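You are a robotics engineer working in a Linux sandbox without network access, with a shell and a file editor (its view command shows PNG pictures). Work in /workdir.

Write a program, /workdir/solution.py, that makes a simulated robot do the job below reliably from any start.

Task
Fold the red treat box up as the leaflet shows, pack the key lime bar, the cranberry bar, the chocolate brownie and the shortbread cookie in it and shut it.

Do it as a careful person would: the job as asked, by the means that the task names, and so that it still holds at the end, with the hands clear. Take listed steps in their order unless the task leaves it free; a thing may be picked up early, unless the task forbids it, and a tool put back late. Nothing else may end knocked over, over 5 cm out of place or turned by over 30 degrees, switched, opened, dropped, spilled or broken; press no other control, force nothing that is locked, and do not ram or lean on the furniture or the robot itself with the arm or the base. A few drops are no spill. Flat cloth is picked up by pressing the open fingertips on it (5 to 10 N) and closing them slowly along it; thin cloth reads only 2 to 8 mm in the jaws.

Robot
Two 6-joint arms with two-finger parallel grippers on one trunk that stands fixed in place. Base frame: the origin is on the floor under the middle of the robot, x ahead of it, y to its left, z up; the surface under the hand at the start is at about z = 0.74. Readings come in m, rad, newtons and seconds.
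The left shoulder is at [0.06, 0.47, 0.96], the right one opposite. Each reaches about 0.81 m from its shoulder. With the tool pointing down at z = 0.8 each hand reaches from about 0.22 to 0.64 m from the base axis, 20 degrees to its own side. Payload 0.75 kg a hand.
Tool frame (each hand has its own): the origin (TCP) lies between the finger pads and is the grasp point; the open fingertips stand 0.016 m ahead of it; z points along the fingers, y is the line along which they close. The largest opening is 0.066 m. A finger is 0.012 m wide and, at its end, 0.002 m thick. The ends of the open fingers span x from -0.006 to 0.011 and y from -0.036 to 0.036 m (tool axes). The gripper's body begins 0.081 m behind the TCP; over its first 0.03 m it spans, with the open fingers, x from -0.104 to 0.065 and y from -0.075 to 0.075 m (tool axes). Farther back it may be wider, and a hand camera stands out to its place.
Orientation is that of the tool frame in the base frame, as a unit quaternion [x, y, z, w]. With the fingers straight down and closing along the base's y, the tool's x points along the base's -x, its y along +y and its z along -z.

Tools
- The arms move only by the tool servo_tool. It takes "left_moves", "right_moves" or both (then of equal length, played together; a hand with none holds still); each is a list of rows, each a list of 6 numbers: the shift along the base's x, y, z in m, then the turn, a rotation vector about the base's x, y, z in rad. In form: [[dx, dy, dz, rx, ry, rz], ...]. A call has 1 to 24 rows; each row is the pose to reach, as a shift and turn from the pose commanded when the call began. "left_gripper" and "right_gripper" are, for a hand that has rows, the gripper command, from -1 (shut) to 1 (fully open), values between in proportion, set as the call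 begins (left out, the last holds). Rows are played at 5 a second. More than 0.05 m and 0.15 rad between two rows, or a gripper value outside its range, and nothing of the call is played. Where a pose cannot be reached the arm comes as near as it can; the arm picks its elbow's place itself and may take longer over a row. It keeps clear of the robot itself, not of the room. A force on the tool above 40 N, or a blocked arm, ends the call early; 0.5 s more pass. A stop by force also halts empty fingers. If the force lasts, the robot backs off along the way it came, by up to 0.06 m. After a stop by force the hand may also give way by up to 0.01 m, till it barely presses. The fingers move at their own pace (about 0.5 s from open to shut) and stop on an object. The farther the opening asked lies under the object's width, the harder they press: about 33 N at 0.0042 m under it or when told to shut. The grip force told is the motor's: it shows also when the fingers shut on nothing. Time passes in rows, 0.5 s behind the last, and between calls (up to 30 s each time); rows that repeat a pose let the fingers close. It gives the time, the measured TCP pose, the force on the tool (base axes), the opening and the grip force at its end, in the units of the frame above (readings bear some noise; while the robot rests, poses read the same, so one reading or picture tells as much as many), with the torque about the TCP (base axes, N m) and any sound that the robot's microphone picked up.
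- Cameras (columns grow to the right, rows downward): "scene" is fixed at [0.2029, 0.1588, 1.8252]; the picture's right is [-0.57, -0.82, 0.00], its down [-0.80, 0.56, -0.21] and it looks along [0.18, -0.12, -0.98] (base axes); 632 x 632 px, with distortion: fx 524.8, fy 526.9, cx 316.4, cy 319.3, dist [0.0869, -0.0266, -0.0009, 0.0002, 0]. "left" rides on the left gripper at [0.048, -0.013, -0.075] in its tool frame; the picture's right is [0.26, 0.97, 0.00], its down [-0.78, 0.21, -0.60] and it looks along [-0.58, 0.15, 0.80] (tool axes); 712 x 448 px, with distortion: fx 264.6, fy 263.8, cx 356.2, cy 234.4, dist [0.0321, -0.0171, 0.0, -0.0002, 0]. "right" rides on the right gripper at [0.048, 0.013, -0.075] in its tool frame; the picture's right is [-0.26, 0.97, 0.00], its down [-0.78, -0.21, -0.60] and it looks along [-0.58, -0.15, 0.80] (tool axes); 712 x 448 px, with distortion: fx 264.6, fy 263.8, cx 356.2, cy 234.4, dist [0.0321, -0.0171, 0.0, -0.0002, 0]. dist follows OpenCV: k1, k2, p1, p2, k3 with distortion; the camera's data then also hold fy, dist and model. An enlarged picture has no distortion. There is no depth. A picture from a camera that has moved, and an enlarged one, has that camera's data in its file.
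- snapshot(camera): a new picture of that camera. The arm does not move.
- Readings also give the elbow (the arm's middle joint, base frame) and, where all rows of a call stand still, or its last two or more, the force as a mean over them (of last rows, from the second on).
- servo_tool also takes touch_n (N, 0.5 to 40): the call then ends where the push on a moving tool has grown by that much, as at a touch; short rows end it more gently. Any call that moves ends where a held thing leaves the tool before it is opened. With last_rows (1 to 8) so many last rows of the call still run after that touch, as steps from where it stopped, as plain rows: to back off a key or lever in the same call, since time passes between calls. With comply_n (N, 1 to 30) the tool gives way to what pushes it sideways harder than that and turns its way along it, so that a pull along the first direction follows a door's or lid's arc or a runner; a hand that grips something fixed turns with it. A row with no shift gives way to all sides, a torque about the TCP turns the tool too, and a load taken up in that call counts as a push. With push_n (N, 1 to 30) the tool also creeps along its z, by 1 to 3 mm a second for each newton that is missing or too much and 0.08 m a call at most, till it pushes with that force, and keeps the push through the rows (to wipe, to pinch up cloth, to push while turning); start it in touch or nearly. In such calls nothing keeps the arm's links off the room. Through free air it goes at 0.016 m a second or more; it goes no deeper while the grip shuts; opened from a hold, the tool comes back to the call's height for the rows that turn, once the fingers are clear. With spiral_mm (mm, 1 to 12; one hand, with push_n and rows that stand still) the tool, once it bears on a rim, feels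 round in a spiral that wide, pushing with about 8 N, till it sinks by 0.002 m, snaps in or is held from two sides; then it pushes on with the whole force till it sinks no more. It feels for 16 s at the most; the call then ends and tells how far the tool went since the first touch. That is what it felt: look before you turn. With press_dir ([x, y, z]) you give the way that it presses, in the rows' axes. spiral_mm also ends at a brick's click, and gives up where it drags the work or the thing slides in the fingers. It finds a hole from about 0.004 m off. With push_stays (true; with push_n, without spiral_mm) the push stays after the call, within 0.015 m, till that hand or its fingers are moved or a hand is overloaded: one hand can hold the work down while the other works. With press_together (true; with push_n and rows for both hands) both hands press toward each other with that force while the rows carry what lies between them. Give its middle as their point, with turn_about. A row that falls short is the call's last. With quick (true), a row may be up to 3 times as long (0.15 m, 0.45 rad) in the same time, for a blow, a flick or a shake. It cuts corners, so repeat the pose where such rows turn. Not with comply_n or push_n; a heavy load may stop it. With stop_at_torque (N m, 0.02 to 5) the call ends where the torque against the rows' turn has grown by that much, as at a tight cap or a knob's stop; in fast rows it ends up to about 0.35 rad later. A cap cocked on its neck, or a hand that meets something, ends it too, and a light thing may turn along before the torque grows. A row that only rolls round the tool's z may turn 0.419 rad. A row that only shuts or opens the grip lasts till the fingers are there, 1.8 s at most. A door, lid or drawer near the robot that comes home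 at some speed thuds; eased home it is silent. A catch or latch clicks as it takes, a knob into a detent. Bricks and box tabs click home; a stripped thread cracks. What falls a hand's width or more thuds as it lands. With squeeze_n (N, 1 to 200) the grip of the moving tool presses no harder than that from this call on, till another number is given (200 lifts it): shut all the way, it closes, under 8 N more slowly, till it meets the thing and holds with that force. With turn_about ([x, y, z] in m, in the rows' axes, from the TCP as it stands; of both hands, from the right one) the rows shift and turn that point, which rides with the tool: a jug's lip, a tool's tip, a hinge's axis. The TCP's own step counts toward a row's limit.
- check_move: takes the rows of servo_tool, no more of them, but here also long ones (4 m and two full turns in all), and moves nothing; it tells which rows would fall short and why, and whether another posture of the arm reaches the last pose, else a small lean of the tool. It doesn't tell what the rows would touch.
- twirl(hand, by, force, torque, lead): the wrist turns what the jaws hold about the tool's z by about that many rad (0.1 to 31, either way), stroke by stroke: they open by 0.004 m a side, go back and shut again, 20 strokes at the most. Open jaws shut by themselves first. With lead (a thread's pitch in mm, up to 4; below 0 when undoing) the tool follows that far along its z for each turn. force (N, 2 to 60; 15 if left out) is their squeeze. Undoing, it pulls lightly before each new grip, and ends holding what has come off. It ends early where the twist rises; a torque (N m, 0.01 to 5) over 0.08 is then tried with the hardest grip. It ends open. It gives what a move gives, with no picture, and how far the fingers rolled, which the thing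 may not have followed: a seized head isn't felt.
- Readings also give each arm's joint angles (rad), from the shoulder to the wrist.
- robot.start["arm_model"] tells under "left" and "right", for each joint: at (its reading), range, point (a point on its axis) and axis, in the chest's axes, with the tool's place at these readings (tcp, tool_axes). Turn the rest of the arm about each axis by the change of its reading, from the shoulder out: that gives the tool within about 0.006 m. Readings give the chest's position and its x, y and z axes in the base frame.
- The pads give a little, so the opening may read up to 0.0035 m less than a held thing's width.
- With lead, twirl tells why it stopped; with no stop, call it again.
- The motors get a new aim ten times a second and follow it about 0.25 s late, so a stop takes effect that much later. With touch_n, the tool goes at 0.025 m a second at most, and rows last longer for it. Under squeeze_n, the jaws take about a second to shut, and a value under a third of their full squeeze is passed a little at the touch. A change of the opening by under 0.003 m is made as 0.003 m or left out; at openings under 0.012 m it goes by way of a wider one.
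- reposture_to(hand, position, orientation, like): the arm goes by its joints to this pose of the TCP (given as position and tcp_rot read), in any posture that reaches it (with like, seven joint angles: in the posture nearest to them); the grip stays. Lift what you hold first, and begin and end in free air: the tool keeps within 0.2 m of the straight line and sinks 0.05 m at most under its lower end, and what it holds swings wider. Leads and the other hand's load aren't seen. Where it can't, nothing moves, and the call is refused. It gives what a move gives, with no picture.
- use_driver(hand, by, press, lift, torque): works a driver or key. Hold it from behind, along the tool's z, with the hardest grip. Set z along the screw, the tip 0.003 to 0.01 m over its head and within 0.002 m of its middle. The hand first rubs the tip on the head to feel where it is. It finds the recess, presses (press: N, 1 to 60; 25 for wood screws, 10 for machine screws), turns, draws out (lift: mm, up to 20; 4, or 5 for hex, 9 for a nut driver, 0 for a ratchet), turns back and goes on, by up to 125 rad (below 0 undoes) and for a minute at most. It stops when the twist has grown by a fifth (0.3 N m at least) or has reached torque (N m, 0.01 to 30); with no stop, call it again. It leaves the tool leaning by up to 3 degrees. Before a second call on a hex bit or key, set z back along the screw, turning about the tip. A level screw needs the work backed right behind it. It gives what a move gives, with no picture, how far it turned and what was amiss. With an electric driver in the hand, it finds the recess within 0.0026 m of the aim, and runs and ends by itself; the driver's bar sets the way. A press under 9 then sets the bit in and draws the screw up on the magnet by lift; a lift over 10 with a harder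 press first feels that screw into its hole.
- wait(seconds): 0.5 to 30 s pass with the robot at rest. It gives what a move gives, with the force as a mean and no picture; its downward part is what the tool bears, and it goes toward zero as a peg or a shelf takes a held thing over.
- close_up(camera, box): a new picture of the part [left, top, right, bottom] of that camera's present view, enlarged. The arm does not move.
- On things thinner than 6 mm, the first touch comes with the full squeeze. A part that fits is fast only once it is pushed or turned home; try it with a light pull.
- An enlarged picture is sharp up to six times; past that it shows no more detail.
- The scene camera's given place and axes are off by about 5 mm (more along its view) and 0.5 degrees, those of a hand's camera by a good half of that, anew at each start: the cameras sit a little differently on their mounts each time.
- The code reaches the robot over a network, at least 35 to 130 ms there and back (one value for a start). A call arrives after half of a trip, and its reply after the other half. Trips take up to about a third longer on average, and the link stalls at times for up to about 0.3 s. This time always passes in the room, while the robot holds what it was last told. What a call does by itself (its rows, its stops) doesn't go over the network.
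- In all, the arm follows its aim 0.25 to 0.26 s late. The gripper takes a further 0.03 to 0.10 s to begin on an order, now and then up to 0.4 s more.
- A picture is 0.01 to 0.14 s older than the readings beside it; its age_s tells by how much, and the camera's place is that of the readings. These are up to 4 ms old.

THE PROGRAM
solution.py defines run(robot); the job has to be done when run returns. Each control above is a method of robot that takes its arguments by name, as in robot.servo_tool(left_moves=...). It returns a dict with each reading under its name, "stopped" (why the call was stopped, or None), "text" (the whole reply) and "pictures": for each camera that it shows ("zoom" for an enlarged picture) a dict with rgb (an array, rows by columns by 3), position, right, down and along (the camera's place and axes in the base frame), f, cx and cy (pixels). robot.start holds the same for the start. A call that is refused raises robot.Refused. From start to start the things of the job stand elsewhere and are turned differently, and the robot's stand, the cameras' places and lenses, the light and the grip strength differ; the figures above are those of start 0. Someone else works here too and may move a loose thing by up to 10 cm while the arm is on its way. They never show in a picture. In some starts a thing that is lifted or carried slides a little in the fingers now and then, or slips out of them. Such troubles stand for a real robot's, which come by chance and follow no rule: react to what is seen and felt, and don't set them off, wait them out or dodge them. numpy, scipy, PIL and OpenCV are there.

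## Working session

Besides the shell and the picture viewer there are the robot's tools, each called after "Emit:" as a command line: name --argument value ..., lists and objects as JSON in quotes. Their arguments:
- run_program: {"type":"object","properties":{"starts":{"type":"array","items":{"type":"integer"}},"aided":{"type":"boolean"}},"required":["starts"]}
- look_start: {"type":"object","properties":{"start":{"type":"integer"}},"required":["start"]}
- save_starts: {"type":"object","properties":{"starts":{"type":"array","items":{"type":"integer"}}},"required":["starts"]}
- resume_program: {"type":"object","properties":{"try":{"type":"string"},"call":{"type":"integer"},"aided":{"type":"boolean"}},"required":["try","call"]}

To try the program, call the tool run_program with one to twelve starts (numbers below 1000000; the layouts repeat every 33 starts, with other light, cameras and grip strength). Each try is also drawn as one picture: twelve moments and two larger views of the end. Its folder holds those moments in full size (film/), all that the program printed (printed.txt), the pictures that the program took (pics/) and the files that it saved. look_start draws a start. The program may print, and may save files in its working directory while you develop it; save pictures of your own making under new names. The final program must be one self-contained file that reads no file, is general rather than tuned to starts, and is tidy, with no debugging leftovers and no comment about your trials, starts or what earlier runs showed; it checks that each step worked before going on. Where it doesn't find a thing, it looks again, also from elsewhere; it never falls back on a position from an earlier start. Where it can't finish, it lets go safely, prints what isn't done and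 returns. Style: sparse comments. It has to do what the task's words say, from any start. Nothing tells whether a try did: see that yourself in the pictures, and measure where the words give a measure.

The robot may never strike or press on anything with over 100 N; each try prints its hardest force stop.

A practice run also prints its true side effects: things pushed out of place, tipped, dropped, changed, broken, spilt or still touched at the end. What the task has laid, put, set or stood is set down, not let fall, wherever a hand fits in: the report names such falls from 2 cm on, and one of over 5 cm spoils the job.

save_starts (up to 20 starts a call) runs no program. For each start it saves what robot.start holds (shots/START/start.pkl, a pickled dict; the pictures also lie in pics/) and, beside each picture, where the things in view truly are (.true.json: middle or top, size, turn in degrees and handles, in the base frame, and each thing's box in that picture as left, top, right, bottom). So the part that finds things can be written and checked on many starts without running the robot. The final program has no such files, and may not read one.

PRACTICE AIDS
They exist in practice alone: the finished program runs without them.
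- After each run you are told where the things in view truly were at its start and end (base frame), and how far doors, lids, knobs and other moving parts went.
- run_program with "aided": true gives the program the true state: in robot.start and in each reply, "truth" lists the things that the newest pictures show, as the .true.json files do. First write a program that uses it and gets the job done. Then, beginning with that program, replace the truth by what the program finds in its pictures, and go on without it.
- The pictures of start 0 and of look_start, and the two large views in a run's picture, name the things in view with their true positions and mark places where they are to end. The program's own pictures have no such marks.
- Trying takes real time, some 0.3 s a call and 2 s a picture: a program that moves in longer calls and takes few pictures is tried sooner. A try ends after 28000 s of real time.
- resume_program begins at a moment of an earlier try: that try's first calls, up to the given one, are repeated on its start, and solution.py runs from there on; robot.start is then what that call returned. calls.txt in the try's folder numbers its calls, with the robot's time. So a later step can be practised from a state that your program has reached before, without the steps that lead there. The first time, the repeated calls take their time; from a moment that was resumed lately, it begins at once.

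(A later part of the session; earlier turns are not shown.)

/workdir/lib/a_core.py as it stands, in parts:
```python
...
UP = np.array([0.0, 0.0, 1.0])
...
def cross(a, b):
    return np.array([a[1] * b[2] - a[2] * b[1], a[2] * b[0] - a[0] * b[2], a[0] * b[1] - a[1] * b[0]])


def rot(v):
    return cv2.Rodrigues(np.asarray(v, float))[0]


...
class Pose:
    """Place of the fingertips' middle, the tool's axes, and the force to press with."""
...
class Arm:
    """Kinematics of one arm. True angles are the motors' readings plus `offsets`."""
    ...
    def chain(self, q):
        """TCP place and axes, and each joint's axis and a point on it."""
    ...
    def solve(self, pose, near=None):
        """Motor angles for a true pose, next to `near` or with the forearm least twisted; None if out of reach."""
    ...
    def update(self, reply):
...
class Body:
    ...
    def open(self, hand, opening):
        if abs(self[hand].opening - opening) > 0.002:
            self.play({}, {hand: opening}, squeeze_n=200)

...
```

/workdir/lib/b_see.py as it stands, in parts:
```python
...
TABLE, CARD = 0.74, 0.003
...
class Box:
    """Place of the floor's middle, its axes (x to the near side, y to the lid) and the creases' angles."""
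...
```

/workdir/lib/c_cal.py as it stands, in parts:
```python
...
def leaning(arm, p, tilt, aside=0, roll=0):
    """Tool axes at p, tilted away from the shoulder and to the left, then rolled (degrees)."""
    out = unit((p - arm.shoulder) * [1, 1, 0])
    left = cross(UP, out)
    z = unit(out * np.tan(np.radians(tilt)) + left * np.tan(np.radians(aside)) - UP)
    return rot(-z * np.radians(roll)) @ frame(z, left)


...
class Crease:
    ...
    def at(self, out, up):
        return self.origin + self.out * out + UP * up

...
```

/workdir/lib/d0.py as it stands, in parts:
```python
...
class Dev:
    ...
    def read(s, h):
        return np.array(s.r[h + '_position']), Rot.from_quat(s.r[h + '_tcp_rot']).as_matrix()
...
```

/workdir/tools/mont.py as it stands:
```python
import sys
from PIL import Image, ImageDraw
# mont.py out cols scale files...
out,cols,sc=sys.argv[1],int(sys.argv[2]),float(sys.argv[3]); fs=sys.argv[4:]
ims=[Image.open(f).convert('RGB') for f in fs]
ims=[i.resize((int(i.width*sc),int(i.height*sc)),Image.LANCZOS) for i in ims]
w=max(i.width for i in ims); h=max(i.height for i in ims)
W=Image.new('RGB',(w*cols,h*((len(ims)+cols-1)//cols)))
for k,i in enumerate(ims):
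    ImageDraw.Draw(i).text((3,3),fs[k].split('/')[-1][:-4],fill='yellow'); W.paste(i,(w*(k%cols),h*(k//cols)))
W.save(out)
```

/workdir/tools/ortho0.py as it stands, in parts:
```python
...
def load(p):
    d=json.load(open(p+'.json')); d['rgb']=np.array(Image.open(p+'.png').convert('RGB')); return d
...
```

```bash
cd /workdir && cat lib/dev.py
```

```text
# ---- dev only
import pickle, sys
np.set_printoptions(precision=4, suppress=True, linewidth=200)
LOG = []; EXTRA = []
class Spy:
    def __init__(s, robot):
        s.robot = robot; s.start = robot.start; s.Refused = robot.Refused; s.n = 0; s.off = np.zeros(3); s.truth = robot.start.get('truth')
        LOG.append(('start', {}, robot.start))
    def __getattr__(s, name):
        def call(**kw):
            r = getattr(s.robot, name)(**kw); s.n += 1
            if r.get('truth'): s.truth = r['truth']
            EXTRA.extend(l[-70:] for l in r.get('text', '').split('\n') if l and not l.startswith(('left_', 'right_', 'chest', 'clock', 'left joints allow', 'right joints allow')) and name in ('servo_tool', 'wait', 'reposture_to'))
            LOG.append((name, kw, r)); return r
        return call
def save(): pickle.dump(LOG, open('log.pkl', 'wb'))
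def short(n): return ''.join(w[0].upper()+w[1:2] for w in n.replace('red treat box','').split())
def angles(spy):
    return ' '.join(f"{short(t['name'])}={t['now']:.0f}" for t in spy.truth or [] if 'now' in t and abs(t['now']) > 0.9) + ' box ' + ' '.join(f"{t['centre']} {t['yaw']} tilt {t['tilt']}" for t in spy.truth or [] if t['name'] == 'red treat box')
def pix(pic, P):
    q = (np.asarray(P) - pic['position']) @ np.array([pic['right'], pic['down'], pic['along']]).T
    return np.array([pic['f'] * q[0] / q[2] + pic['cx'], pic['f'] * q[1] / q[2] + pic['cy']])
def zoom(b, P, size=0.3):
    sc = b.robot.start['pictures']['scene']; c = pix(sc, P); w = sc['f'] * size / 2 / np.linalg.norm(P - sc['position'])
    return b.look('scene', [c[0]-w, c[1]-w, c[0]+w, c[1]+w])
def err(b, h): return f"{h[0]}err {((b[h].actual().p - b[h].goal().p) * 1000).round(1)} F {b[h].felt}"
def lean(arm, p, tilt, y):
    out = unit((p - arm.shoulder) * [1, 1, 0]); t = np.radians(tilt)
    return frame(out * np.sin(t) - UP * np.cos(t), y)
sd = lambda a: np.sin(np.radians(a)); cd = lambda a: np.cos(np.radians(a))
NPIC = [0]
def overlay(view, box, name=None):
    o = view.picture['rgb'].copy(); P, N, K, G, M = view.outline_misfit(box, 3)
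    for u, m in zip(view.project(P), M): cv2.circle(o, (int(u[0]+.5), int(u[1]+.5)), 0, (0,255,0) if abs(m) < 1.2 else (0,255,255))
    NPIC[0] += 1; cv2.imwrite(name or f'ov{NPIC[0]:02d}.png', o[..., ::-1])
def DBG(*a): pass

import os
def _get(o): return {k: v for k, v in o.__dict__.items() if k not in ('robot',)}
def checkpoint(j, name):
    spy = j.body.robot; d = dict(job={k: v for k, v in j.__dict__.items() if k != 'body'}, arms={h: _get(a) for h, a in j.body.arms.items()}, n=spy.n, off=spy.off)
    d['job'] = {k: (('Box', v.__dict__) if isinstance(v, Box) else ('View', v.__dict__) if isinstance(v, View) else ('raw', v)) for k, v in d['job'].items()}
    pickle.dump(d, open(f'ck_{name}.pkl', 'wb')); print(f'[ck {name}: call {spy.n}]')
def restore(robot, run, name):
    d = pickle.load(open(f'/workdir/runs/{run}/ck_{name}.pkl', 'rb')); spy = Spy(robot); spy.n = d['n']; spy.off = d['off']
    j = Job.__new__(Job)
    for k, (kind, v) in d['job'].items():
        if kind != 'raw': o = globals()[kind].__new__(globals()[kind]); o.__dict__.update(v); v = o
        setattr(j, k, v)
    j.body = b = Body.__new__(Body); b.robot = spy; b.arms = {}; b.reply = None
    for h, v in d['arms'].items(): a = b.arms[h] = Arm.__new__(Arm); a.__dict__.update(v)
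    return j
TRUE = {'near side':'right side','far side':'left side','near front ear':'right front ear','far front ear':'left front ear','near back ear':'right back ear','far back ear':'left back ear','front':'front wall','top':'wall top','inner':'inner wall','back':'back wall','lid':'lid','flap':'lid flap','near wing':'right lid wing','far wing':'left lid wing'}
def ang(j, n): return ([t['now'] for t in j.body.robot.truth or [] if t['name'] == 'red treat box ' + TRUE[n]] + [np.nan])[0]
def zm(j, x=0, y=0, size=0.33, z=0):
    P = j.box.at(x, y, z); c = j.scene.project(P); w = j.scene.picture['f'] * size / 2 / np.linalg.norm(P - j.scene.p)
    return j.view('scene', np.clip([c[0]-w, c[1]-w, c[0]+w, c[1]+w], 0, 631))
def loc(j, h, f=0): a = j.body[h].actual(); return j.box.local(a.p + f*a.R[:,1]*j.body[h].opening/2).round(1)
def felt(j, h): return f'F{(j.body[h].felt @ j.box.R).round(0)} P{(j.body[h].push() @ j.box.R).round(0)}'
def tr(j):
    out = ' '.join(f"{n}={ang(j,n):.0f}" for n in TRUE if abs(ang(j,n)) > 0.9)
    for t in j.body.robot.truth or []:
        if t['name'] == 'red treat box': out += f" box {j.box.local(np.array(t['centre']) + j.body.robot.off).round(0)} {(t['yaw'] - np.degrees(j.box.yaw) + 180) % 360 - 180:.1f} tilt {t['tilt']}"
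    return out
def setoff(j):
    spy = j.body.robot
    for t in spy.truth or []:
        if t['name'] == 'red treat box': spy.off = j.box.p - t['centre']

DRY = False
def SAY(tag, j, h, crease=None, *more):
    if DRY: return
    a = j.body[h]; sg = 1; name = getattr(crease, 'name', crease)
    if hasattr(crease, 'out'): sg = np.sign(a.actual().R[:,1] @ crease.out)
    if name and np.isnan(ang(j, name)):
        R, t = j.box.frames()[name][:2]; c = j.box.local(R @ np.r_[PANELS[name][3].mean(0), 0] + t); zm(j, c[0], c[1], 0.2, c[2])
    print(tag, f't{j.body.reply["clock"]:.0f} w{a.opening*1000:.1f}', loc(j,h,sg), 'e', ((a.actual().p-a.goal().p)@j.box.R*1000).round(0), 'F', (a.felt@j.box.R).round(0), ang(j,name) if name else '', *more, *EXTRA)
    EXTRA.clear()

def mkshow(j, hand='left', names=('front','top','inner','near side','near front ear')):
    b = j.body
    def show(tag):
        if DRY: return
        zm(j, 0, -80, 0.22, 30); a = b[hand]; f, t, i = (ang(j, n) for n in ('front','top','inner'))
        ty = -81.5 - 48.1*cd(f) - 6.8*cd(f+t) - 49*cd(f+t+i); tz = 1.5 + 48.1*sd(f) + 6.8*sd(f+t) + 49*sd(f+t+i) - 1.5*abs(cd(f+t+i))
        print(tag, f'w{b["left"].opening*1000:.1f} g{b.reply["left_grip_force"]:.0f}', loc(j,hand), 'e', ((a.actual().p-a.goal().p)@j.box.R*1000).round(0), 'F', (a.felt@j.box.R).round(0), [ang(j, n) for n in names], f'tab {ty:.1f} {tz:.1f}', *[e[-40:] for e in EXTRA]); EXTRA.clear()
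    return show

def SHOW(j, tag): mkshow(j)(tag)

def SHOW2(j, tag, hand='right'):
    if DRY: return
    zm(j, 0, 90, 0.36, 40); a = j.body[hand]
    print(tag, f'w{a.opening*1000:.1f}', loc(j,hand), 'e', ((a.actual().p-a.goal().p)@j.box.R*1000).round(0), 'F', (a.felt@j.box.R).round(0), *[ang(j, n) for n in ('back','lid','flap','near wing','far wing')], tr(j).split('box')[-1], *[e[-40:] for e in EXTRA]); EXTRA.clear()
FOLDED = {n: 90 for n in NAMES if 'side' in n or 'ear' in n or n in ('front', 'top', 'inner')}
```

```bash
cd /workdir && for f in e13 e24 e29 e30 e32; do echo "== $f"; cat exp/$f.py; done; cat tools/dry2.py; cat tools/t_treat.py
```

```text
== e13
def run(robot):
    j = restore(robot, '016_start18', 'cal'); b = j.body
    def look(*names):
        v, sp, n = j.locate(creases=names); print('SEEN', j.box.p.round(4), np.degrees(j.box.yaw).round(1), [round(j.box.angles[k]) for k in names], n, '| true', tr(j))
    try:
        j.drag_box(Box([0.415, 0.125, TABLE], rot(UP*np.pi))); print(j.box.p, np.degrees(j.box.yaw), tr(j)); checkpoint(j, 'placed')
        for n in ('far side', 'near side'):
            print(j.prise('left', Crease(j.box, n, -10), j.tool(0, 8, (0, -1)))); j.box.angles[n] = 12; look()
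        checkpoint(j, 'prised')
        for n, along, lean in (('far side', -30, (15, 30)), ('near side', -25, (-15, 42))):
            j.hold('right', 0, 50, 22, 40); SAY('hold', j, 'right')
            j.overfold('left', Crease(j.box, n, along), j.tool(*lean, (0, -1)), 148); j.lift('right'); j.rest(*HANDS); j.box.angles[n] = 85; look(n)
        checkpoint(j, 'sides')
    finally: save()
== e24
def run(robot):
    j = restore(robot, '024_start18', 'prised'); b = j.body
    def look(*names):
        v, sp, n = j.locate(creases=names); print('SEEN', [round(j.box.angles[k]) for k in names], n, '| true', tr(j))
    try:
        for n, along, lean in (('far side', -30, (15, 30)), ('near side', -25, (-15, 42))):
            j.hold('right', 0, 50, 22, 40)
            j.overfold('left', Crease(j.box, n, along), j.tool(*lean, (0, -1)), 155, 14.5); j.lift('right'); j.rest(*HANDS); j.box.angles[n] = 90
            for e in ('front', 'back'): j.box.angles[f'{n[:-5]} {e} ear'] = -26
            look()
        checkpoint(j, 'sides')
        for hand, other, y, end in (('left', 'right', 50, -1), ('right', 'left', -108, 1)):
            j.hold(other, 0, y, 22, 40)
            for side in (-1, 1): j.fold_ear(hand, side, end); j.box.angles[f"{SIDES[side]} {'front' if end < 0 else 'back'} ear"] = 80
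            j.lift(other); j.rest(*HANDS); look()
        checkpoint(j, 'ears')
        print(j.prise('left', Crease(j.box, 'inner', 0, 0.0449), j.tool(8, 0, (1, 0)))); j.box.angles['top'] = 10; look(); checkpoint(j, 'prised')
        j.hold('right', 0, 62, 22, 42)
        j.raise_front(); checkpoint(j, 'raised')
        j.roll_front(); checkpoint(j, 'pinched')
        j.seat_tabs()
        b.move(left=[b["left"].goal().pressing((0, 0, 0))]); b.open("left", 0.04); j.lift('left'); j.lift('right'); j.rest(*HANDS); zm(j, 0, -80, 0.25, 30); print(tr(j)); checkpoint(j, 'rolled')
    finally: save()
== e29
def wings(j, look):
    for n, lean in (('far wing', -17), ('near wing', -8)):
        for w in (22, 24, 25):
            ok = j.prise('right', Crease(j.box, n, 235), j.tool(0, lean, (0, 1)), 0.057, 24, w); j.box.angles[n] = 12 * ok; look()
            if ok: break
    j.hold('left', 0, 152, 22, 38)
    for n, lean in (('far wing', (15, -30)), ('near wing', (-15, -42))):
        j.overfold('right', Crease(j.box, n, 240), j.tool(*lean, (0, 1)), 160); j.box.angles[n] = 92; j.rest('right'); look()
    j.lift('left'); j.rest(*HANDS); look()
def flap(j, look):
    for w in (22, 24, 25):
        ok = j.prise('right', Crease(j.box, 'flap', 0), j.tool(0, 0, (1, 0)), 0.057, 24, w); j.box.angles['flap'] = 12 * ok; look()
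        if ok: break
    j.hold('left', 0, 145, 22, 40)
    j.overfold('right', Crease(j.box, 'flap', 0), j.tool(0, -25, (1, 0)), 116); j.box.angles['flap'] = 65
    j.lift('left'); j.rest(*HANDS); look()
def run(robot):
    j = restore(robot, '040_start18', 'rolled'); b = j.body; j.box.angles.update(FOLDED | {'near back ear': 80, 'far back ear': 80})
    def look(*names): j.locate(creases=names)
    try:
        look(); wings(j, look); checkpoint(j, 'wings'); flap(j, look); checkpoint(j, 'flap')
        j.hold('left', 0, -10, 18, 15, (1, 0)); j.lift_lid(); j.raise_back(); j.lift('left', height=0.09); checkpoint(j, 'back')
        j.swing_lid(); checkpoint(j, 'swung'); j.tuck_flap(); j.rest(*HANDS); SHOW2(j, 'free'); b.wait(20); SHOW2(j, 'later')
    finally: save()
== e30
def ears(j):
    pin = Pose(j.box.at(0, -76, 52), j.tool(0, 45, (1, 0)))
    j.approach("left", pin, 0, 0.05); j.press(18, left=pin)
    for s in (-1, 1): j.fold_ear('right', s, 1, 158, 72); j.box.angles[SIDES[s] + ' back ear'] = 92
def run(robot):
    j = restore(robot, '045_start18', 'flap'); b = j.body
    try:
        ears(j); checkpoint(j, 'ears'); zm(j, 0, 60, 0.22); print(tr(j))
        j.lift_lid(); j.raise_back(); j.lift('left', height=0.09); checkpoint(j, 'back')
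        j.swing_lid(); checkpoint(j, 'swung'); j.tuck_flap(); j.rest(*HANDS); SHOW2(j, 'free'); b.wait(20); SHOW2(j, 'later')
    finally: save()
== e32
def run(robot):
    j = restore(robot, '047_start18', 'swung'); b = j.body
    try:
        j.tuck_flap(); j.rest(*HANDS); SHOW2(j, 'free'); b.wait(20); SHOW2(j, 'later')
    finally: save()
# kinematic clearance check: dry2.py "x,y,yaw" "statements using j"
import sys,pickle,os,numpy as np
from scipy.spatial import cKDTree
from scipy.spatial.transform import Rotation as Rot
G={}; exec(compile(open('/workdir/solution.py').read(),'solution.py','exec'),G); globals().update({k:v for k,v in G.items() if not k.startswith('__')})
st=pickle.load(open('/workdir/shots/18/start.pkl','rb'))
def grid(x,y,z,s=8):
    a=[np.linspace(l,h,max(2,int((h-l)/s)+1)) for l,h in (x,y,z)]; P=np.stack(np.meshgrid(*a,indexing='ij'),-1).reshape(-1,3)
    return P[np.any((P==[x[0],y[0],z[0]])|(P==[x[1],y[1],z[1]]),1)]
def cloud(h,w):
    c=-13 if h=='left' else 13
    body=np.vstack([grid((-16,22),(-76,76),(-98,-71)),grid((45,64),(c-12,c+12),(-92,-72),6),grid((20,50),(c-3,c+3),(-92,-84)),grid((-110,-62),(-23,23),(-137,-92)),grid((-62,-25),(-23,23),(-137,-110)),grid((-28,35),(-35,35),(-215,-98),12)])
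    F=[]
    for z in np.linspace(16.5,-71,20):
        xl,xh=np.interp(-z,[-16.5,48,71],[0,-25,-20]),np.interp(-z,[-16.5,38,50,71],[9,22,30,22]); yi,yo=max(0,8-z)*0.087,np.interp(-z,[-16.5,35,55],[2,23,26])
        F+=[[x,s*(w*500+y),z] for s in (1,-1) for x in np.linspace(xl,xh,5) for y in (yi,(yi+yo)/2,yo)]
    return body/1000,np.array(F)/1000
def boxcloud(box):
    out=[]
    for i,(R,t,_,_) in enumerate(box.frames().values()):
        ij=np.argwhere(LABELS[::16,::16]==i)[:,::-1]*16/4000-[0.15,0.25]; P=np.vstack([np.c_[ij,np.full(len(ij),0.0015)],EDGE_POINTS[EDGE_PANELS==i]]); out.append(P@R.T+t)
    return np.vstack(out)
class Fake:
    Refused=RuntimeError; start=st; w={'left':0.066,'right':0.066}; t=0; truth=[]; n=0; off=np.zeros(3)
    def reply(s):
        r=dict(st,clock=s.t,stopped=None,text='')
        for h,a in j.body.arms.items():
            p,R=a.chain(a.aim)[:2]; r[h+'_position']=list(p); r[h+'_tcp_rot']=list(Rot.from_matrix(R).as_quat()); r[h+'_joint angles']=list(np.insert(a.aim,2,0)); r[h+'_gripper_width']=s.w[h]
        return r
    def reposture_to(s,hand,like,**k): j.body[hand].aim=np.delete(like,2); s.t+=1; return s.reply()
    def servo_tool(s,**k): s.t+=0.6+0.2*max(len(v) for n,v in k.items() if 'moves' in n); return s.reply()
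    def wait(s,seconds): s.t+=seconds; return s.reply()
    def snapshot(s,camera): return dict(pictures={camera:st['pictures'][camera]})
    def close_up(s,camera,box): return dict(pictures={'zoom':st['pictures'][camera]})
f=Fake(); j=Job(f); x,y,yaw=eval(sys.argv[1]); j.box=Box([x,y,0.74],rot(UP*np.radians(yaw)))
for h in HANDS: j.body[h].aim=j.body[h].read=j.rest_angles(h)
G['DRY']=True; G['zm']=lambda *a:None
Job.locate=lambda s,*a,**k:(None,np.zeros(9),999)
M={}; play0=Body.play
def note(k,v,info=''):
    if k not in M or v<M[k][0]: M[k]=(v,info)
def play(b,rows,grip=None,**o):
    for h,w in (grip or {}).items(): f.w[h]=G.get('DRYW',lambda h,w,o:w)(h,w,o)
    tag=sys._getframe(1); names=[]
    while tag and len(names)<4:
        if tag.f_code.co_name not in ('move','<module>','anchor'): names.append(f'{tag.f_code.co_name}:{tag.f_lineno}')
        tag=tag.f_back
    tag='<'.join(names[:2]); T=cKDTree(boxcloud(j.box)); C={h:cloud(h,f.w[h]) for h in HANDS}
    for i in range(max([len(r) for r in rows.values()]+[0])):
        W={}
        for h in HANDS:
            a=b[h]; q=rows[h][min(i,len(rows[h])-1)][0] if h in rows else a.aim; p,R,_,pts=a.chain(q); body,fin=(c@R.T+p for c in C[h])
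            fore=pts[2]+(pts[3]-pts[2])*np.linspace(0,1,16)[:,None]; W[h]=np.vstack([body,fin]),fore
            if h in rows:
                note('table',body[:,2].min()-0.74,tag); note('box',T.query(body)[0].min(),tag); A=np.vstack([body,fin])
                note('leaflet',(0.60+0.55*(A[:,2]-0.74)-A[:,0]).min(),tag); note('q4',abs(q[4])/1000*57.3,tag); note('lim',np.minimum(q-a.range[:,0],a.range[:,1]-q).min()/1000*57.3,tag)
                note('reach',0.6059-np.linalg.norm(pts[3]-pts[0]),tag); low=A[A[:,2]<0.86]; note('platform',(low[:,0].min() if len(low) else 1)-0.2,tag)
                prev=rows[h][min(i,len(rows[h])-1)-1][0] if 0<i else a.aim; note('-dq',-abs(q-prev).max()*57.3/1000,tag)
        (A,fa),(B,fb)=W['left'],W['right']; tb=cKDTree(B)
        note('hands',min(tb.query(A)[0].min(),tb.query(fa)[0].min()-0.035,cKDTree(A).query(fb)[0].min()-0.035),tag)
    if 'dry' not in o: return play0(b,rows,grip,**o)
anchor0=Body.anchor
def anchor(b,h,q):
    a=b[h]; rows=[(a.aim+(q-a.aim)*t,np.zeros(3)) for t in np.linspace(0,1,16)[1:]]; keep={k:M.get(k) for k in ('q4','-dq')}
    play(b,{h:rows},dry=True)
    for k,v in keep.items():
        if v: M[k]=v
        else: M.pop(k,None)
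    anchor0(b,h,q); f.t+=1.5
Body.anchor=anchor; Body.play=play; os.chdir('/tmp')
for stmt in sys.argv[2:]:
    M.clear(); t0=f.t
    try: exec(stmt)
    except Trouble as e: print('TROUBLE',e)
    lim=dict(table=25,box=15,leaflet=20,q4=15,lim=8,reach=12,platform=20,hands=30); lim['-dq']=-17
    print(stmt[:50],f'{f.t-t0:.0f}s',' '.join(f"{k}={v*1000:.0f}"+(f'[{i}]' if v*1000<lim[k] else '') for k,(v,i) in M.items()))
import sys,pickle,json,time,numpy as np,cv2
G={}; exec(''.join(open(f'/workdir/lib/{n}.py').read() for n in ('a_core','b_see','b_treat')),G); globals().update(G)
np.set_printoptions(precision=2,suppress=True,linewidth=200)
R={}; t0=time.time()
for s in range(20):
    st=pickle.load(open(f'/workdir/shots/{s}/start.pkl','rb'))
    for cam in ('scene','left','right'):
        d=json.load(open(f'shots/{s}/pics/000_{cam}.true.json')); d=d['things'] if isinstance(d,dict) and 'things' in d else d
        T={t['name']:t for t in d}; v=View(st['pictures'][cam])
        for n in TREATS:
            tr,sc=find_treat(v,n); t=T.get(n); u=v.project(tr.p+UP*0.012)
            hit=t and 'box' in t and t['box'][0]-3<u[0]<t['box'][2]+3 and t['box'][1]-3<u[1]<t['box'][3]+3
            k='hit' if hit else 'miss' if t and 'box' in t else 'absent'
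            per=90 if 'brow' in n else 180
            R.setdefault((n[:3],cam=='scene',k),[]).append(f"{s}{cam[0]}:{sc:.2f}"+(f"/{(np.degrees(tr.yaw)-t['yaw']+per/2)%per-per/2:.0f}" if hit and not tr.round else ''))
for k,v in sorted(R.items()):
    v=[x for x in v if k[2]=='hit' or float(x.split(':')[1])>0.15]
    print(k,' '.join(v))
print(time.time()-t0)
```

View /workdir/start0/pics/000_scene.png

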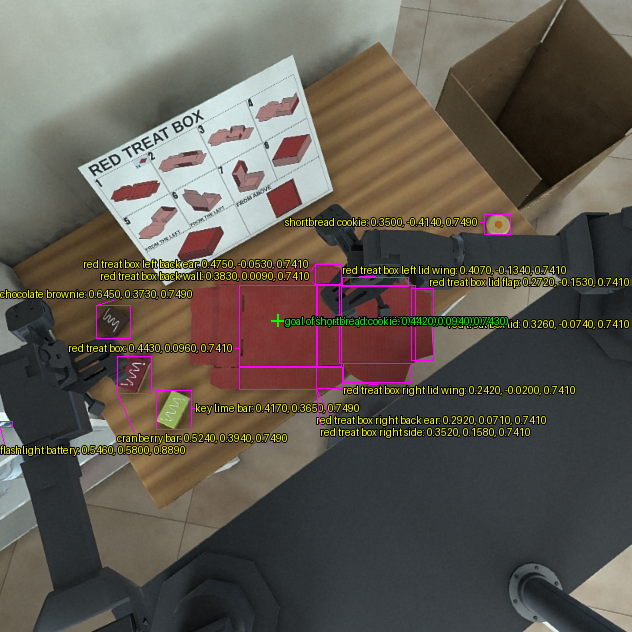

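```bash
cd /workdir && cat > /tmp/lay.py <<'E'
import json,numpy as np,glob
for s in range(20):
    T={}
    for f in glob.glob(f'shots/{s}/pics/000_*.true.json'):
        d=json.load(open(f)); d=d['things'] if isinstance(d,dict) and 'things' in d else d
        for t in d: T[t['name']]=t
    o=f'{s:2d} '
    for n in ('red treat box','key lime bar','cranberry bar','chocolate brownie','shortbread cookie'):
        t=T.get(n)
        o+= f"{n[:3]} {t['centre'][0]:.3f},{t['centre'][1]:6.3f},{t['yaw']:4.0f} | " if t else f'{n[:3]} ------------------ | '
    print(o)
E
python3 /tmp/lay.py; ls tools; cat tools/ortho2.py | head -30
```

```text
 0 red 0.443, 0.096, 146 | key 0.417, 0.365, 121 | cra 0.524, 0.394, 125 | cho 0.645, 0.373,  21 | sho 0.350,-0.414,  43 | 
 1 red 0.482, 0.099, 173 | key 0.757, 0.311,-116 | cra 0.415, 0.388, 131 | cho 0.583, 0.404, -86 | sho 0.547,-0.317, 112 | 
 2 red 0.414, 0.131,-162 | key 0.580, 0.328, 107 | cra 0.451, 0.403,-112 | cho 0.677, 0.378, 140 | sho 0.557,-0.223,  67 | 
 3 red 0.505, 0.157, 173 | key 0.346, 0.375,-109 | cra 0.614, 0.514,-165 | cho 0.404, 0.469, -91 | sho 0.399,-0.293, 171 | 
 4 red 0.431, 0.092,-171 | key 0.504, 0.333,  45 | cra 0.412, 0.374, 170 | cho 0.596, 0.358,  66 | sho 0.336,-0.368,-118 | 
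 5 red 0.442, 0.072, 177 | key 0.377, 0.325,-108 | cra 0.671, 0.222, 104 | cho 0.644, 0.376, -14 | sho 0.515,-0.324, -33 | 
 6 red 0.409, 0.115, 166 | key 0.358, 0.380, -28 | cra 0.621, 0.351, -22 | cho 0.525, 0.341,-155 | sho 0.569,-0.240, -74 | 
 7 red 0.437, 0.155, 151 | key 0.520, 0.416, 129 | cra 0.354, 0.374,  61 | cho 0.538, 0.507,  63 | sho 0.436,-0.264,  26 | 
 8 red 0.472, 0.058, 161 | key 0.386, 0.405, 138 | cra 0.451, 0.309, 117 | cho 0.335, 0.280, -26 | sho 0.382,-0.364,  59 | 
 9 red 0.399, 0.143, 165 | key 0.613, 0.347, -46 | cra 0.516, 0.334, -16 | cho 0.402, 0.406, -63 | sho 0.466,-0.259,  55 | 
10 red 0.399, 0.095,-174 | key 0.644, 0.307,-168 | cra 0.483, 0.350, 171 | cho 0.627, 0.401, 119 | sho 0.599,-0.368,  83 | 
11 red 0.379, 0.093,-179 | key 0.712, 0.385, -25 | cra 0.489, 0.364,  27 | cho 0.611, 0.322, -14 | sho 0.481,-0.405, 127 | 
12 red 0.464, 0.074, 172 | key 0.406, 0.330, 156 | cra 0.508, 0.322,-105 | cho 0.603, 0.339, 108 | sho 0.582,-0.338, 141 | 
13 red 0.435, 0.116, 176 | key 0.416, 0.394, 129 | cra 0.659, 0.356,  47 | cho 0.645, 0.135, -11 | sho 0.401,-0.267, -61 | 
14 red 0.421, 0.036, 144 | key 0.351, 0.366, -80 | cra 0.495, 0.357,  48 | cho 0.580, 0.312,  80 | sho 0.495,-0.264,  81 | 
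15 red 0.404, 0.080,-179 | key 0.394, 0.336,  65 | cra 0.309, 0.420,  56 | cho 0.677, 0.266,-150 | sho 0.474,-0.334,-168 | 
16 red 0.424, 0.048, 170 | key 0.355, 0.351, 153 | cra 0.520, 0.352, -73 | cho 0.462, 0.434,  91 | sho 0.597,-0.221,  15 | 
17 red 0.447, 0.083, 171 | key 0.347, 0.370,-166 | cra 0.489, 0.405, -63 | cho 0.658, 0.317,  81 | sho 0.392,-0.338,-111 | 
18 red 0.424, 0.149,-175 | key 0.431, 0.468,-144 | cra 0.326, 0.401,-169 | cho 0.588, 0.349, 123 | sho 0.480,-0.237,  94 | 
19 red 0.457, 0.092,-180 | key 0.484, 0.434,  30 | cra 0.418, 0.356,  -8 | cho 0.532, 0.346, -82 | sho 0.397,-0.318, -47 | 
cmdest.py
ctl.py
ctl2.py
ctl3.py
dry.py
dry2.py
fing.py
fit0.py
kin0.py
kin1.py
mont.py
ortho0.py
ortho1.py
ortho2.py
replay.py
summ.py
t_scene.py
t_treat.py
tcol.py
tips.py
import sys,pickle,numpy as np,cv2
G={}; exec(open('/workdir/lib/a_core.py').read()+open('/workdir/lib/b_see.py').read(),G); globals().update(G)
tiles=[]
for s in map(int,sys.argv[1:]):
    st=pickle.load(open(f'/workdir/shots/{s}/start.pkl','rb')); v=View(st['pictures']['scene'])
    xs=np.arange(1.0,0.15,-0.004); ys=np.arange(0.7,-0.66,-0.004)
    c,seen=top_view(v,0.74,xs,ys); c=(np.clip(c*1.3,0,255)*seen[...,None]).astype(np.uint8)[...,::-1].copy()
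    for x in (0.3,0.6,0.9): c[int(round((1-x)/0.004)),::3]=(255,255,0)
    for y in (-0.45,0,0.25,0.45): c[::3,int(round((0.7-y)/0.004))]=(255,255,0)
    cv2.putText(c,f"{s} {np.round(v.p,2)}",(3,12),0,0.4,(0,255,255)); tiles.append(c)
while len(tiles)%4: tiles.append(tiles[0]*0)
cv2.imwrite('/workdir/view/o.png',np.vstack([np.hstack(tiles[i:i+4]) for i in range(0,len(tiles),4)]))
```

```bash
cd /workdir && python3 - <<'E'
import pickle,numpy as np
L=pickle.load(open('runs/040_start18/log.pkl','rb'))
for n,kw,r in L:
    if 'click' in r.get('text',''):
        print(n,[k for k in r if not k.startswith(('left_','right_'))]); print([l for l in r['text'].split('\n') if not l.startswith(('left_','right_'))])
print(open('runs/040_start18/printed.txt').read()[-2200:])
for s in range(20):
    st=pickle.load(open(f'shots/{s}/start.pkl','rb')); print(s,np.round(st['pictures']['scene']['position'],2),end='; ')
print(np.round(st['arm_model']['left']['range'],2).tolist())
E
cat runs/048_start18/printed.txt
```

```text
servo_tool ['stopped', 'text', 'clock', "left joints allow a turn about the tool's z of", 'chest position', 'chest axes', 'heard', 'truth', 'pictures']
['clock: 366.8', "left joints allow a turn about the tool's z of: [3.84, -2.094]", 'chest position: [-0.0003, -0.0, 0.96]', 'chest axes: [[1.0, 0.0, 0.0005], [0.0, 1.0, 0.0], [-0.0005, 0.0, 1.0]]', 'heard: click, click']
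 -176.7   23.9] e [0. 0. 1.] F [ 1. -5. 24.] 25.2 0.047
True
SEEN [] 401 | true near side=86 far side=88 near front ear=81 far front ear=82 top=-1 inner=7 box [-0. -0.  1.] 0.2 tilt 0
[ck prised: call 142]
hooked t329 w65.9 [  -0.8 -179.2   -0.3] e [-1. -3. -1.] F [ 7. -7.  4.] 0.1
up w65.9 g1 [ -1.7 -53.6 105.2] e [-2.  1.  1.] F [ 6. -6.  2.] [79.6, 8.2, 17.9, 84.1, 87.9] tab -77.2 102.4
top55 w65.1 g0 [  2.4 -23.7  81.5] e [2. 8. 1.] F [ 3. -3.  7.] [88.3, 42.3, 28.4, 84.1, 90.3] tab -32.8 70.9
top97 w64.3 g0 [  2.8 -26.   54.5] e [ 3.  1. -4.] F [-5. 10.  7.] [83.6, 79.2, 45.6, 89.5, 89.1] tab -37.3 26.7
dwelt w64.5 g0 [  3.3 -27.   53.1] e [ 3.  0. -6.] F [-5.  8.  6.] [84.0, 77.7, 50.4, 89.6, 89.2] tab -38.6 24.2
free w65.9 g0 [ -1.3 -87.6 124.7] e [-2. -1.  1.] F [ 1.  0. -5.] [44.9, 43.5, 26.2, 89.5, 86.3] tab -95.4 86.2
[ck raised: call 159]
rolled w65.9 g0 [  2.1 -83.3  16.4] e [ 2. -6. -5.] F [-0.  2.  5.] [89.9, 94.8, 45.8, 89.8, 89.6] tab -43.6 10.3
pinch 38 38.6 w39.2 g0 [  1.5 -65.5  20.6] e [ 2. -2. -2.] F [ 7. -6.  4.] [87.1, 89.1, 44.1, 90.0, 89.4] tab -39.8 17.2
pinch 50 32.8 w33.2 g0 [  0.7 -68.1  15.5] e [ 1. -2. -2.] F [-0.  2.  5.] [88.2, 95.6, 47.9, 90.0, 89.5] tab -45.9 9.7
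pinch 62 26.0 w25.1 g2 [  0.3 -71.4  13.1] e [ 0. -1. -0.] F [-1.  1.  8.] [89.3, 97.3, 57.6, 90.0, 89.6] tab -54.0 4.0
shut w15.9 g31 [  0.5 -75.6  14.9] e [0. 3. 2.] F [-6.  7. -5.] [88.7, 79.2, 88.5, 89.9, 89.5] tab -64.4 3.0
shut w15.4 g28 [  0.6 -75.9  15.1] e [1. 3. 2.] F [-6.  5. -4.] [88.8, 77.5, 91.3, 89.9, 89.5] tab -65.4 3.0
[ck pinched: call 172]
lean 0 w8.4 g21 [  0.6 -79.4  14. ] e [ 1. -1.  1.] F [ 7. -6.  7.] [89.9, 71.3, 108.9, 89.9, 89.6] tab -75.2 2.8
lean -5 w8.9 g23 [  0.6 -79.6  13.6] e [ 1. -1.  1.] F [ 9. -9. 10.] [90.5, 77.1, 103.3, 90.0, 90.0] tab -75.2 2.0
lean -10 w10.5 g28 [  0.4 -80.5  13.4] e [ 0. -2.  1.] F [ 9. -9.  8.] [90.5, 80.2, 100.3, 90.0, 90.0] tab -75.2 1.7 heard: click, click
lean -14 w12.7 g33 [  0.  -81.3  12.8] e [ 0. -3.  1.] F [ 10. -11.   9.] [90.6, 81.4, 99.1, 90.0, 90.0] tab -75.2 1.5
near side=90 far side=90 near front ear=90 far front ear=90 front=90 top=81 inner=98 box [-2. -2.  0.] 0.2 tilt 0
[ck rolled: call 187]

0 [0.2  0.16 1.83]; 1 [-0.18 -0.87  2.14]; 2 [-0.01 -0.69  1.72]; 3 [0.16 0.02 1.82]; 4 [ 0.11 -0.19  1.77]; 5 [ 0.05 -0.19  2.1 ]; 6 [ 0.23 -0.63  1.39]; 7 [ 0.17 -0.19  1.75]; 8 [ 0.02 -0.19  2.11]; 9 [0.23 0.16 1.75]; 10 [ 0.16 -0.76  1.38]; 11 [0.07 0.25 2.15]; 12 [ 0.04 -0.1   2.09]; 13 [ 0.03 -0.01  2.09]; 14 [0.1  0.18 1.75]; 15 [-0.04  0.26  2.13]; 16 [ 0.23 -0.7   1.34]; 17 [0.19 0.13 1.8 ]; 18 [0.23 0.03 1.79]; 19 [0.28 0.39 1.73]; [[-3.05, 3.05], [-1.82, 1.22], [0.0, 0.0], [0.03, 3.11], [-3.05, 3.05], [-1.83, 2.2], [-3.05, 3.05]]
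over w24.8 [ -0.  -55.8 130.8] e [-0. -1. -1.] F [-2.  0.  4.] 90.7 57.7 68.6 87.7 92.3  [ 2. -5.  0.] 1.5 tilt 0
V w25.1 [ -0.  -54.  123.9] e [-0. -0. -2.] F [ 8. -5.  1.] 89.7 57.6 70.1 87.7 92.3  [ 1. -2.  0.] 1.5 tilt 0
(31, 80, 4) [ 1.  82.6 39.4] w25.1 [  0.1 -52.8 119.4] e [ 0.  0. -1.] F [-0. -1.  6.] 90.7 57.8 77.3 87.7 92.3  [ 1. -1.  0.] 0.5 tilt 0
(28, 92, 6) [ 1.1 82.3 39.6] w25.1 [  1.4 -51.5 109.1] e [ 1.  2. -2.] F [-1. -1.  5.] 90.7 61.2 94.8 87.7 92.3  [ 2. -1.  0.] 1.5 tilt 0
(24, 102, 8) [ 0.9 82.  40.2] w25.4 [  1.8 -51.4  98.5] e [ 2.  3. -2.] F [-2. -1.  6.] 90.7 65.0 107.5 87.7 92.3  [ 2. -1.  0.] 1.5 tilt 0
(20, 106, 8) [ 1.3 81.8 40.4] w25.4 [  1.7 -53.1  88.9] e [ 2.  3. -1.] F [-2. -3.  5.] 90.7 69.1 113.0 87.7 92.3  [ 3. -2.  0.] 1.5 tilt 0
(16, 106, 8) [ 1.3 81.5 40.6] w25.4 [  1.9 -55.8  79.5] e [ 2.  3. -1.] F [-2. -2.  4.] 90.7 73.0 113.4 87.7 92.3  [ 3. -2.  0.] 1.5 tilt 0
(13, 106, 8) [ 1.  81.4 40.6] w25.4 [  3.1 -57.3  72.5] e [ 3.  3. -1.] F [-2. -2.  5.] 90.7 76.1 113.8 87.8 92.3  [ 4. -2.  0.] 1.5 tilt 0
(10, 106, 8) [ 1.  81.3 40.7] w25.4 [  2.4 -58.1  65.5] e [ 2.  3. -0.] F [-2. -3.  4.] 90.7 79.1 115.3 87.8 92.3  [ 4. -2.  0.] 1.5 tilt 0
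eased w25.1 [  3.4 -67.2  65.3] e [ 3. -1. -1.] F [-8.  2. -5.] 88.5 81.3 94.0 87.8 92.3  [ 5. -4.  0.] 1.5 tilt 0
turned w25.1 [  0.8 -68.8  74.1] e [ 1.  1. -2.] F [ 8. -6.  2.] 86.6 83.8 91.5 nan 92.3  [ 3. -6.  0.] 1.5 tilt 0
home w24.6 [  4.4 -61.2  44.8] e [ 4. -4. -7.] F [-1. -0.  8.] 87.5 95.0 84.7 nan 91.8  [ 4. -4.  0.] 1.5 tilt 0
free w0.0 [ 76.2 514.5 240.5] e [0. 1. 1.] F [-7. -4.  1.] nan 94.9 84.7 87.8 91.8  [ 4. -4.  0.] 1.5 tilt 0
later w0.0 [ 78.1 516.6 240.4] e [2. 3. 0.] F [-2. -2. -1.] nan 94.9 84.7 87.8 91.8  [ 4. -4.  0.] 1.5 tilt 0
```

```bash
cd /workdir && cat > /tmp/occ.py <<'E'
import pickle,numpy as np
G={}; exec(''.join(open(f'/workdir/lib/{n}.py').read() for n in ('a_core','b_see','b_treat','c_cal')),G); globals().update(G)
box=Box([0.415,0.08,TABLE],rot(UP*np.pi)); P=np.array([box.at(x,y) for x in range(-130,131,26) for y in range(-180,321,25)])
for hand,sg in (('right',-1),('left',1)):
  C=[(0.33,0.38,0.98,0),(0.25,0.42,0.95,0),(0.22,0.47,0.92,0),(0.3,0.47,0.98,0),(0.5,0.45,0.95,0),(0.58,0.45,1.1,40),(0.2,0.3,0.95,0)]
  print(hand,C)
  for s in range(20):
    st=pickle.load(open(f'/workdir/shots/{s}/start.pkl','rb')); c=st['pictures']['scene']['position']; a=Arm(hand,st); o=[]
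    for x,y,z,t in C:
        p=np.array([x,sg*y,z]); q=a.solve(Pose(p,leaning(a,p,t)))
        if q is None: o.append(-1); continue
        tcp,R,_,pts=a.chain(q); S=[(pts[0]+(pts[2]-pts[0])*u,0.05) for u in np.linspace(0,1,8)]+[(pts[2]+(pts[3]-pts[2])*u,0.045) for u in np.linspace(0,1,8)]
        S+=[(tcp+R@v,r) for v,r in (([0,0,-.15],.045),([0,.05,-.085],.03),([0,-.05,-.085],.03),([-.08,0,-.115],.04),([.04,0,-.08],.03),([0,0,-.03],.04))]
        d=P-c; d/=np.linalg.norm(d,axis=1)[:,None]; hid=np.zeros(len(P),bool)
        for m,r in S: hid|=np.linalg.norm(np.cross(d,m-c),axis=1)<r
        o.append(int(hid.mean()*100))
    if max(o)>0: print(s,np.round(c,2),o)
E
python3 /tmp/occ.py
```

```text
right [(0.33, 0.38, 0.98, 0), (0.25, 0.42, 0.95, 0), (0.22, 0.47, 0.92, 0), (0.3, 0.47, 0.98, 0), (0.5, 0.45, 0.95, 0), (0.58, 0.45, 1.1, 40), (0.2, 0.3, 0.95, 0)]
1 [-0.18 -0.87  2.14] [28, 16, 1, 12, 12, 18, 22]
2 [-0.01 -0.69  1.72] [38, 22, 3, 18, 19, 28, 29]
4 [ 0.11 -0.19  1.77] [0, 0, 0, 0, 0, 0, 3]
5 [ 0.05 -0.19  2.1 ] [0, 0, 0, 0, 0, 0, 3]
6 [ 0.23 -0.63  1.39] [88, 53, 5, 80, 87, 64, 11]
7 [ 0.17 -0.19  1.75] [0, 0, 0, 0, 0, 0, 2]
8 [ 0.02 -0.19  2.11] [0, 0, 0, 0, 0, 0, 3]
10 [ 0.16 -0.76  1.38] [39, 84, 59, 75, 40, 0, 18]
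16 [ 0.23 -0.7   1.34] [57, 70, 29, 91, 38, 0, 6]
left [(0.33, 0.38, 0.98, 0), (0.25, 0.42, 0.95, 0), (0.22, 0.47, 0.92, 0), (0.3, 0.47, 0.98, 0), (0.5, 0.45, 0.95, 0), (0.58, 0.45, 1.1, 40), (0.2, 0.3, 0.95, 0)]
0 [0.2  0.16 1.83] [0, 0, 0, 0, 0, 0, 1]
9 [0.23 0.16 1.75] [0, 0, 0, 0, 0, 0, 1]
11 [0.07 0.25 2.15] [0, 0, 0, 0, 0, 0, 5]
14 [0.1  0.18 1.75] [0, 0, 0, 0, 0, 0, 5]
15 [-0.04  0.26  2.13] [0, 0, 0, 0, 0, 0, 6]
17 [0.19 0.13 1.8 ] [0, 0, 0, 0, 0, 0, 2]
19 [0.28 0.39 1.73] [0, 0, 0, 0, 0, 0, 1]
```

```bash
cd /workdir && sed -i 's/  C=\[.*/  C=[(0.33,0.38,0.98,0),(0.22,0.47,0.92,0),(0.2,0.36,0.95,0),(0.62,0.45,0.92,20),(0.66,0.45,0.92,35),(0.7,0.45,0.95,50),(0.22,0.6,0.95,0),(0.18,0.66,0.95,0),(0.35,0.75,0.95,0)]/; s/(("right",-1),("left",1))//; s/,(.left.,1)):/,):/' /tmp/occ.py && python3 /tmp/occ.py; python3 tools/mont.py view/m.png 3 0.7 shots/6/pics/000_scene.png shots/16/pics/000_scene.png shots/1/pics/000_scene.png
```

```text
right [(0.33, 0.38, 0.98, 0), (0.22, 0.47, 0.92, 0), (0.2, 0.36, 0.95, 0), (0.62, 0.45, 0.92, 20), (0.66, 0.45, 0.92, 35), (0.7, 0.45, 0.95, 50), (0.22, 0.6, 0.95, 0), (0.18, 0.66, 0.95, 0), (0.35, 0.75, 0.95, 0)]
1 [-0.18 -0.87  2.14] [28, 1, 18, 7, 7, 7, 0, 0, 0]
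2 [-0.01 -0.69  1.72] [38, 3, 25, 11, 11, 10, 0, 0, 0]
6 [ 0.23 -0.63  1.39] [88, 5, 15, 77, 76, 75, 0, 0, 0]
10 [ 0.16 -0.76  1.38] [39, 59, 33, 67, 67, 68, 29, 0, 78]
16 [ 0.23 -0.7   1.34] [57, 29, 18, 64, 66, 67, 1, 0, 9]
```

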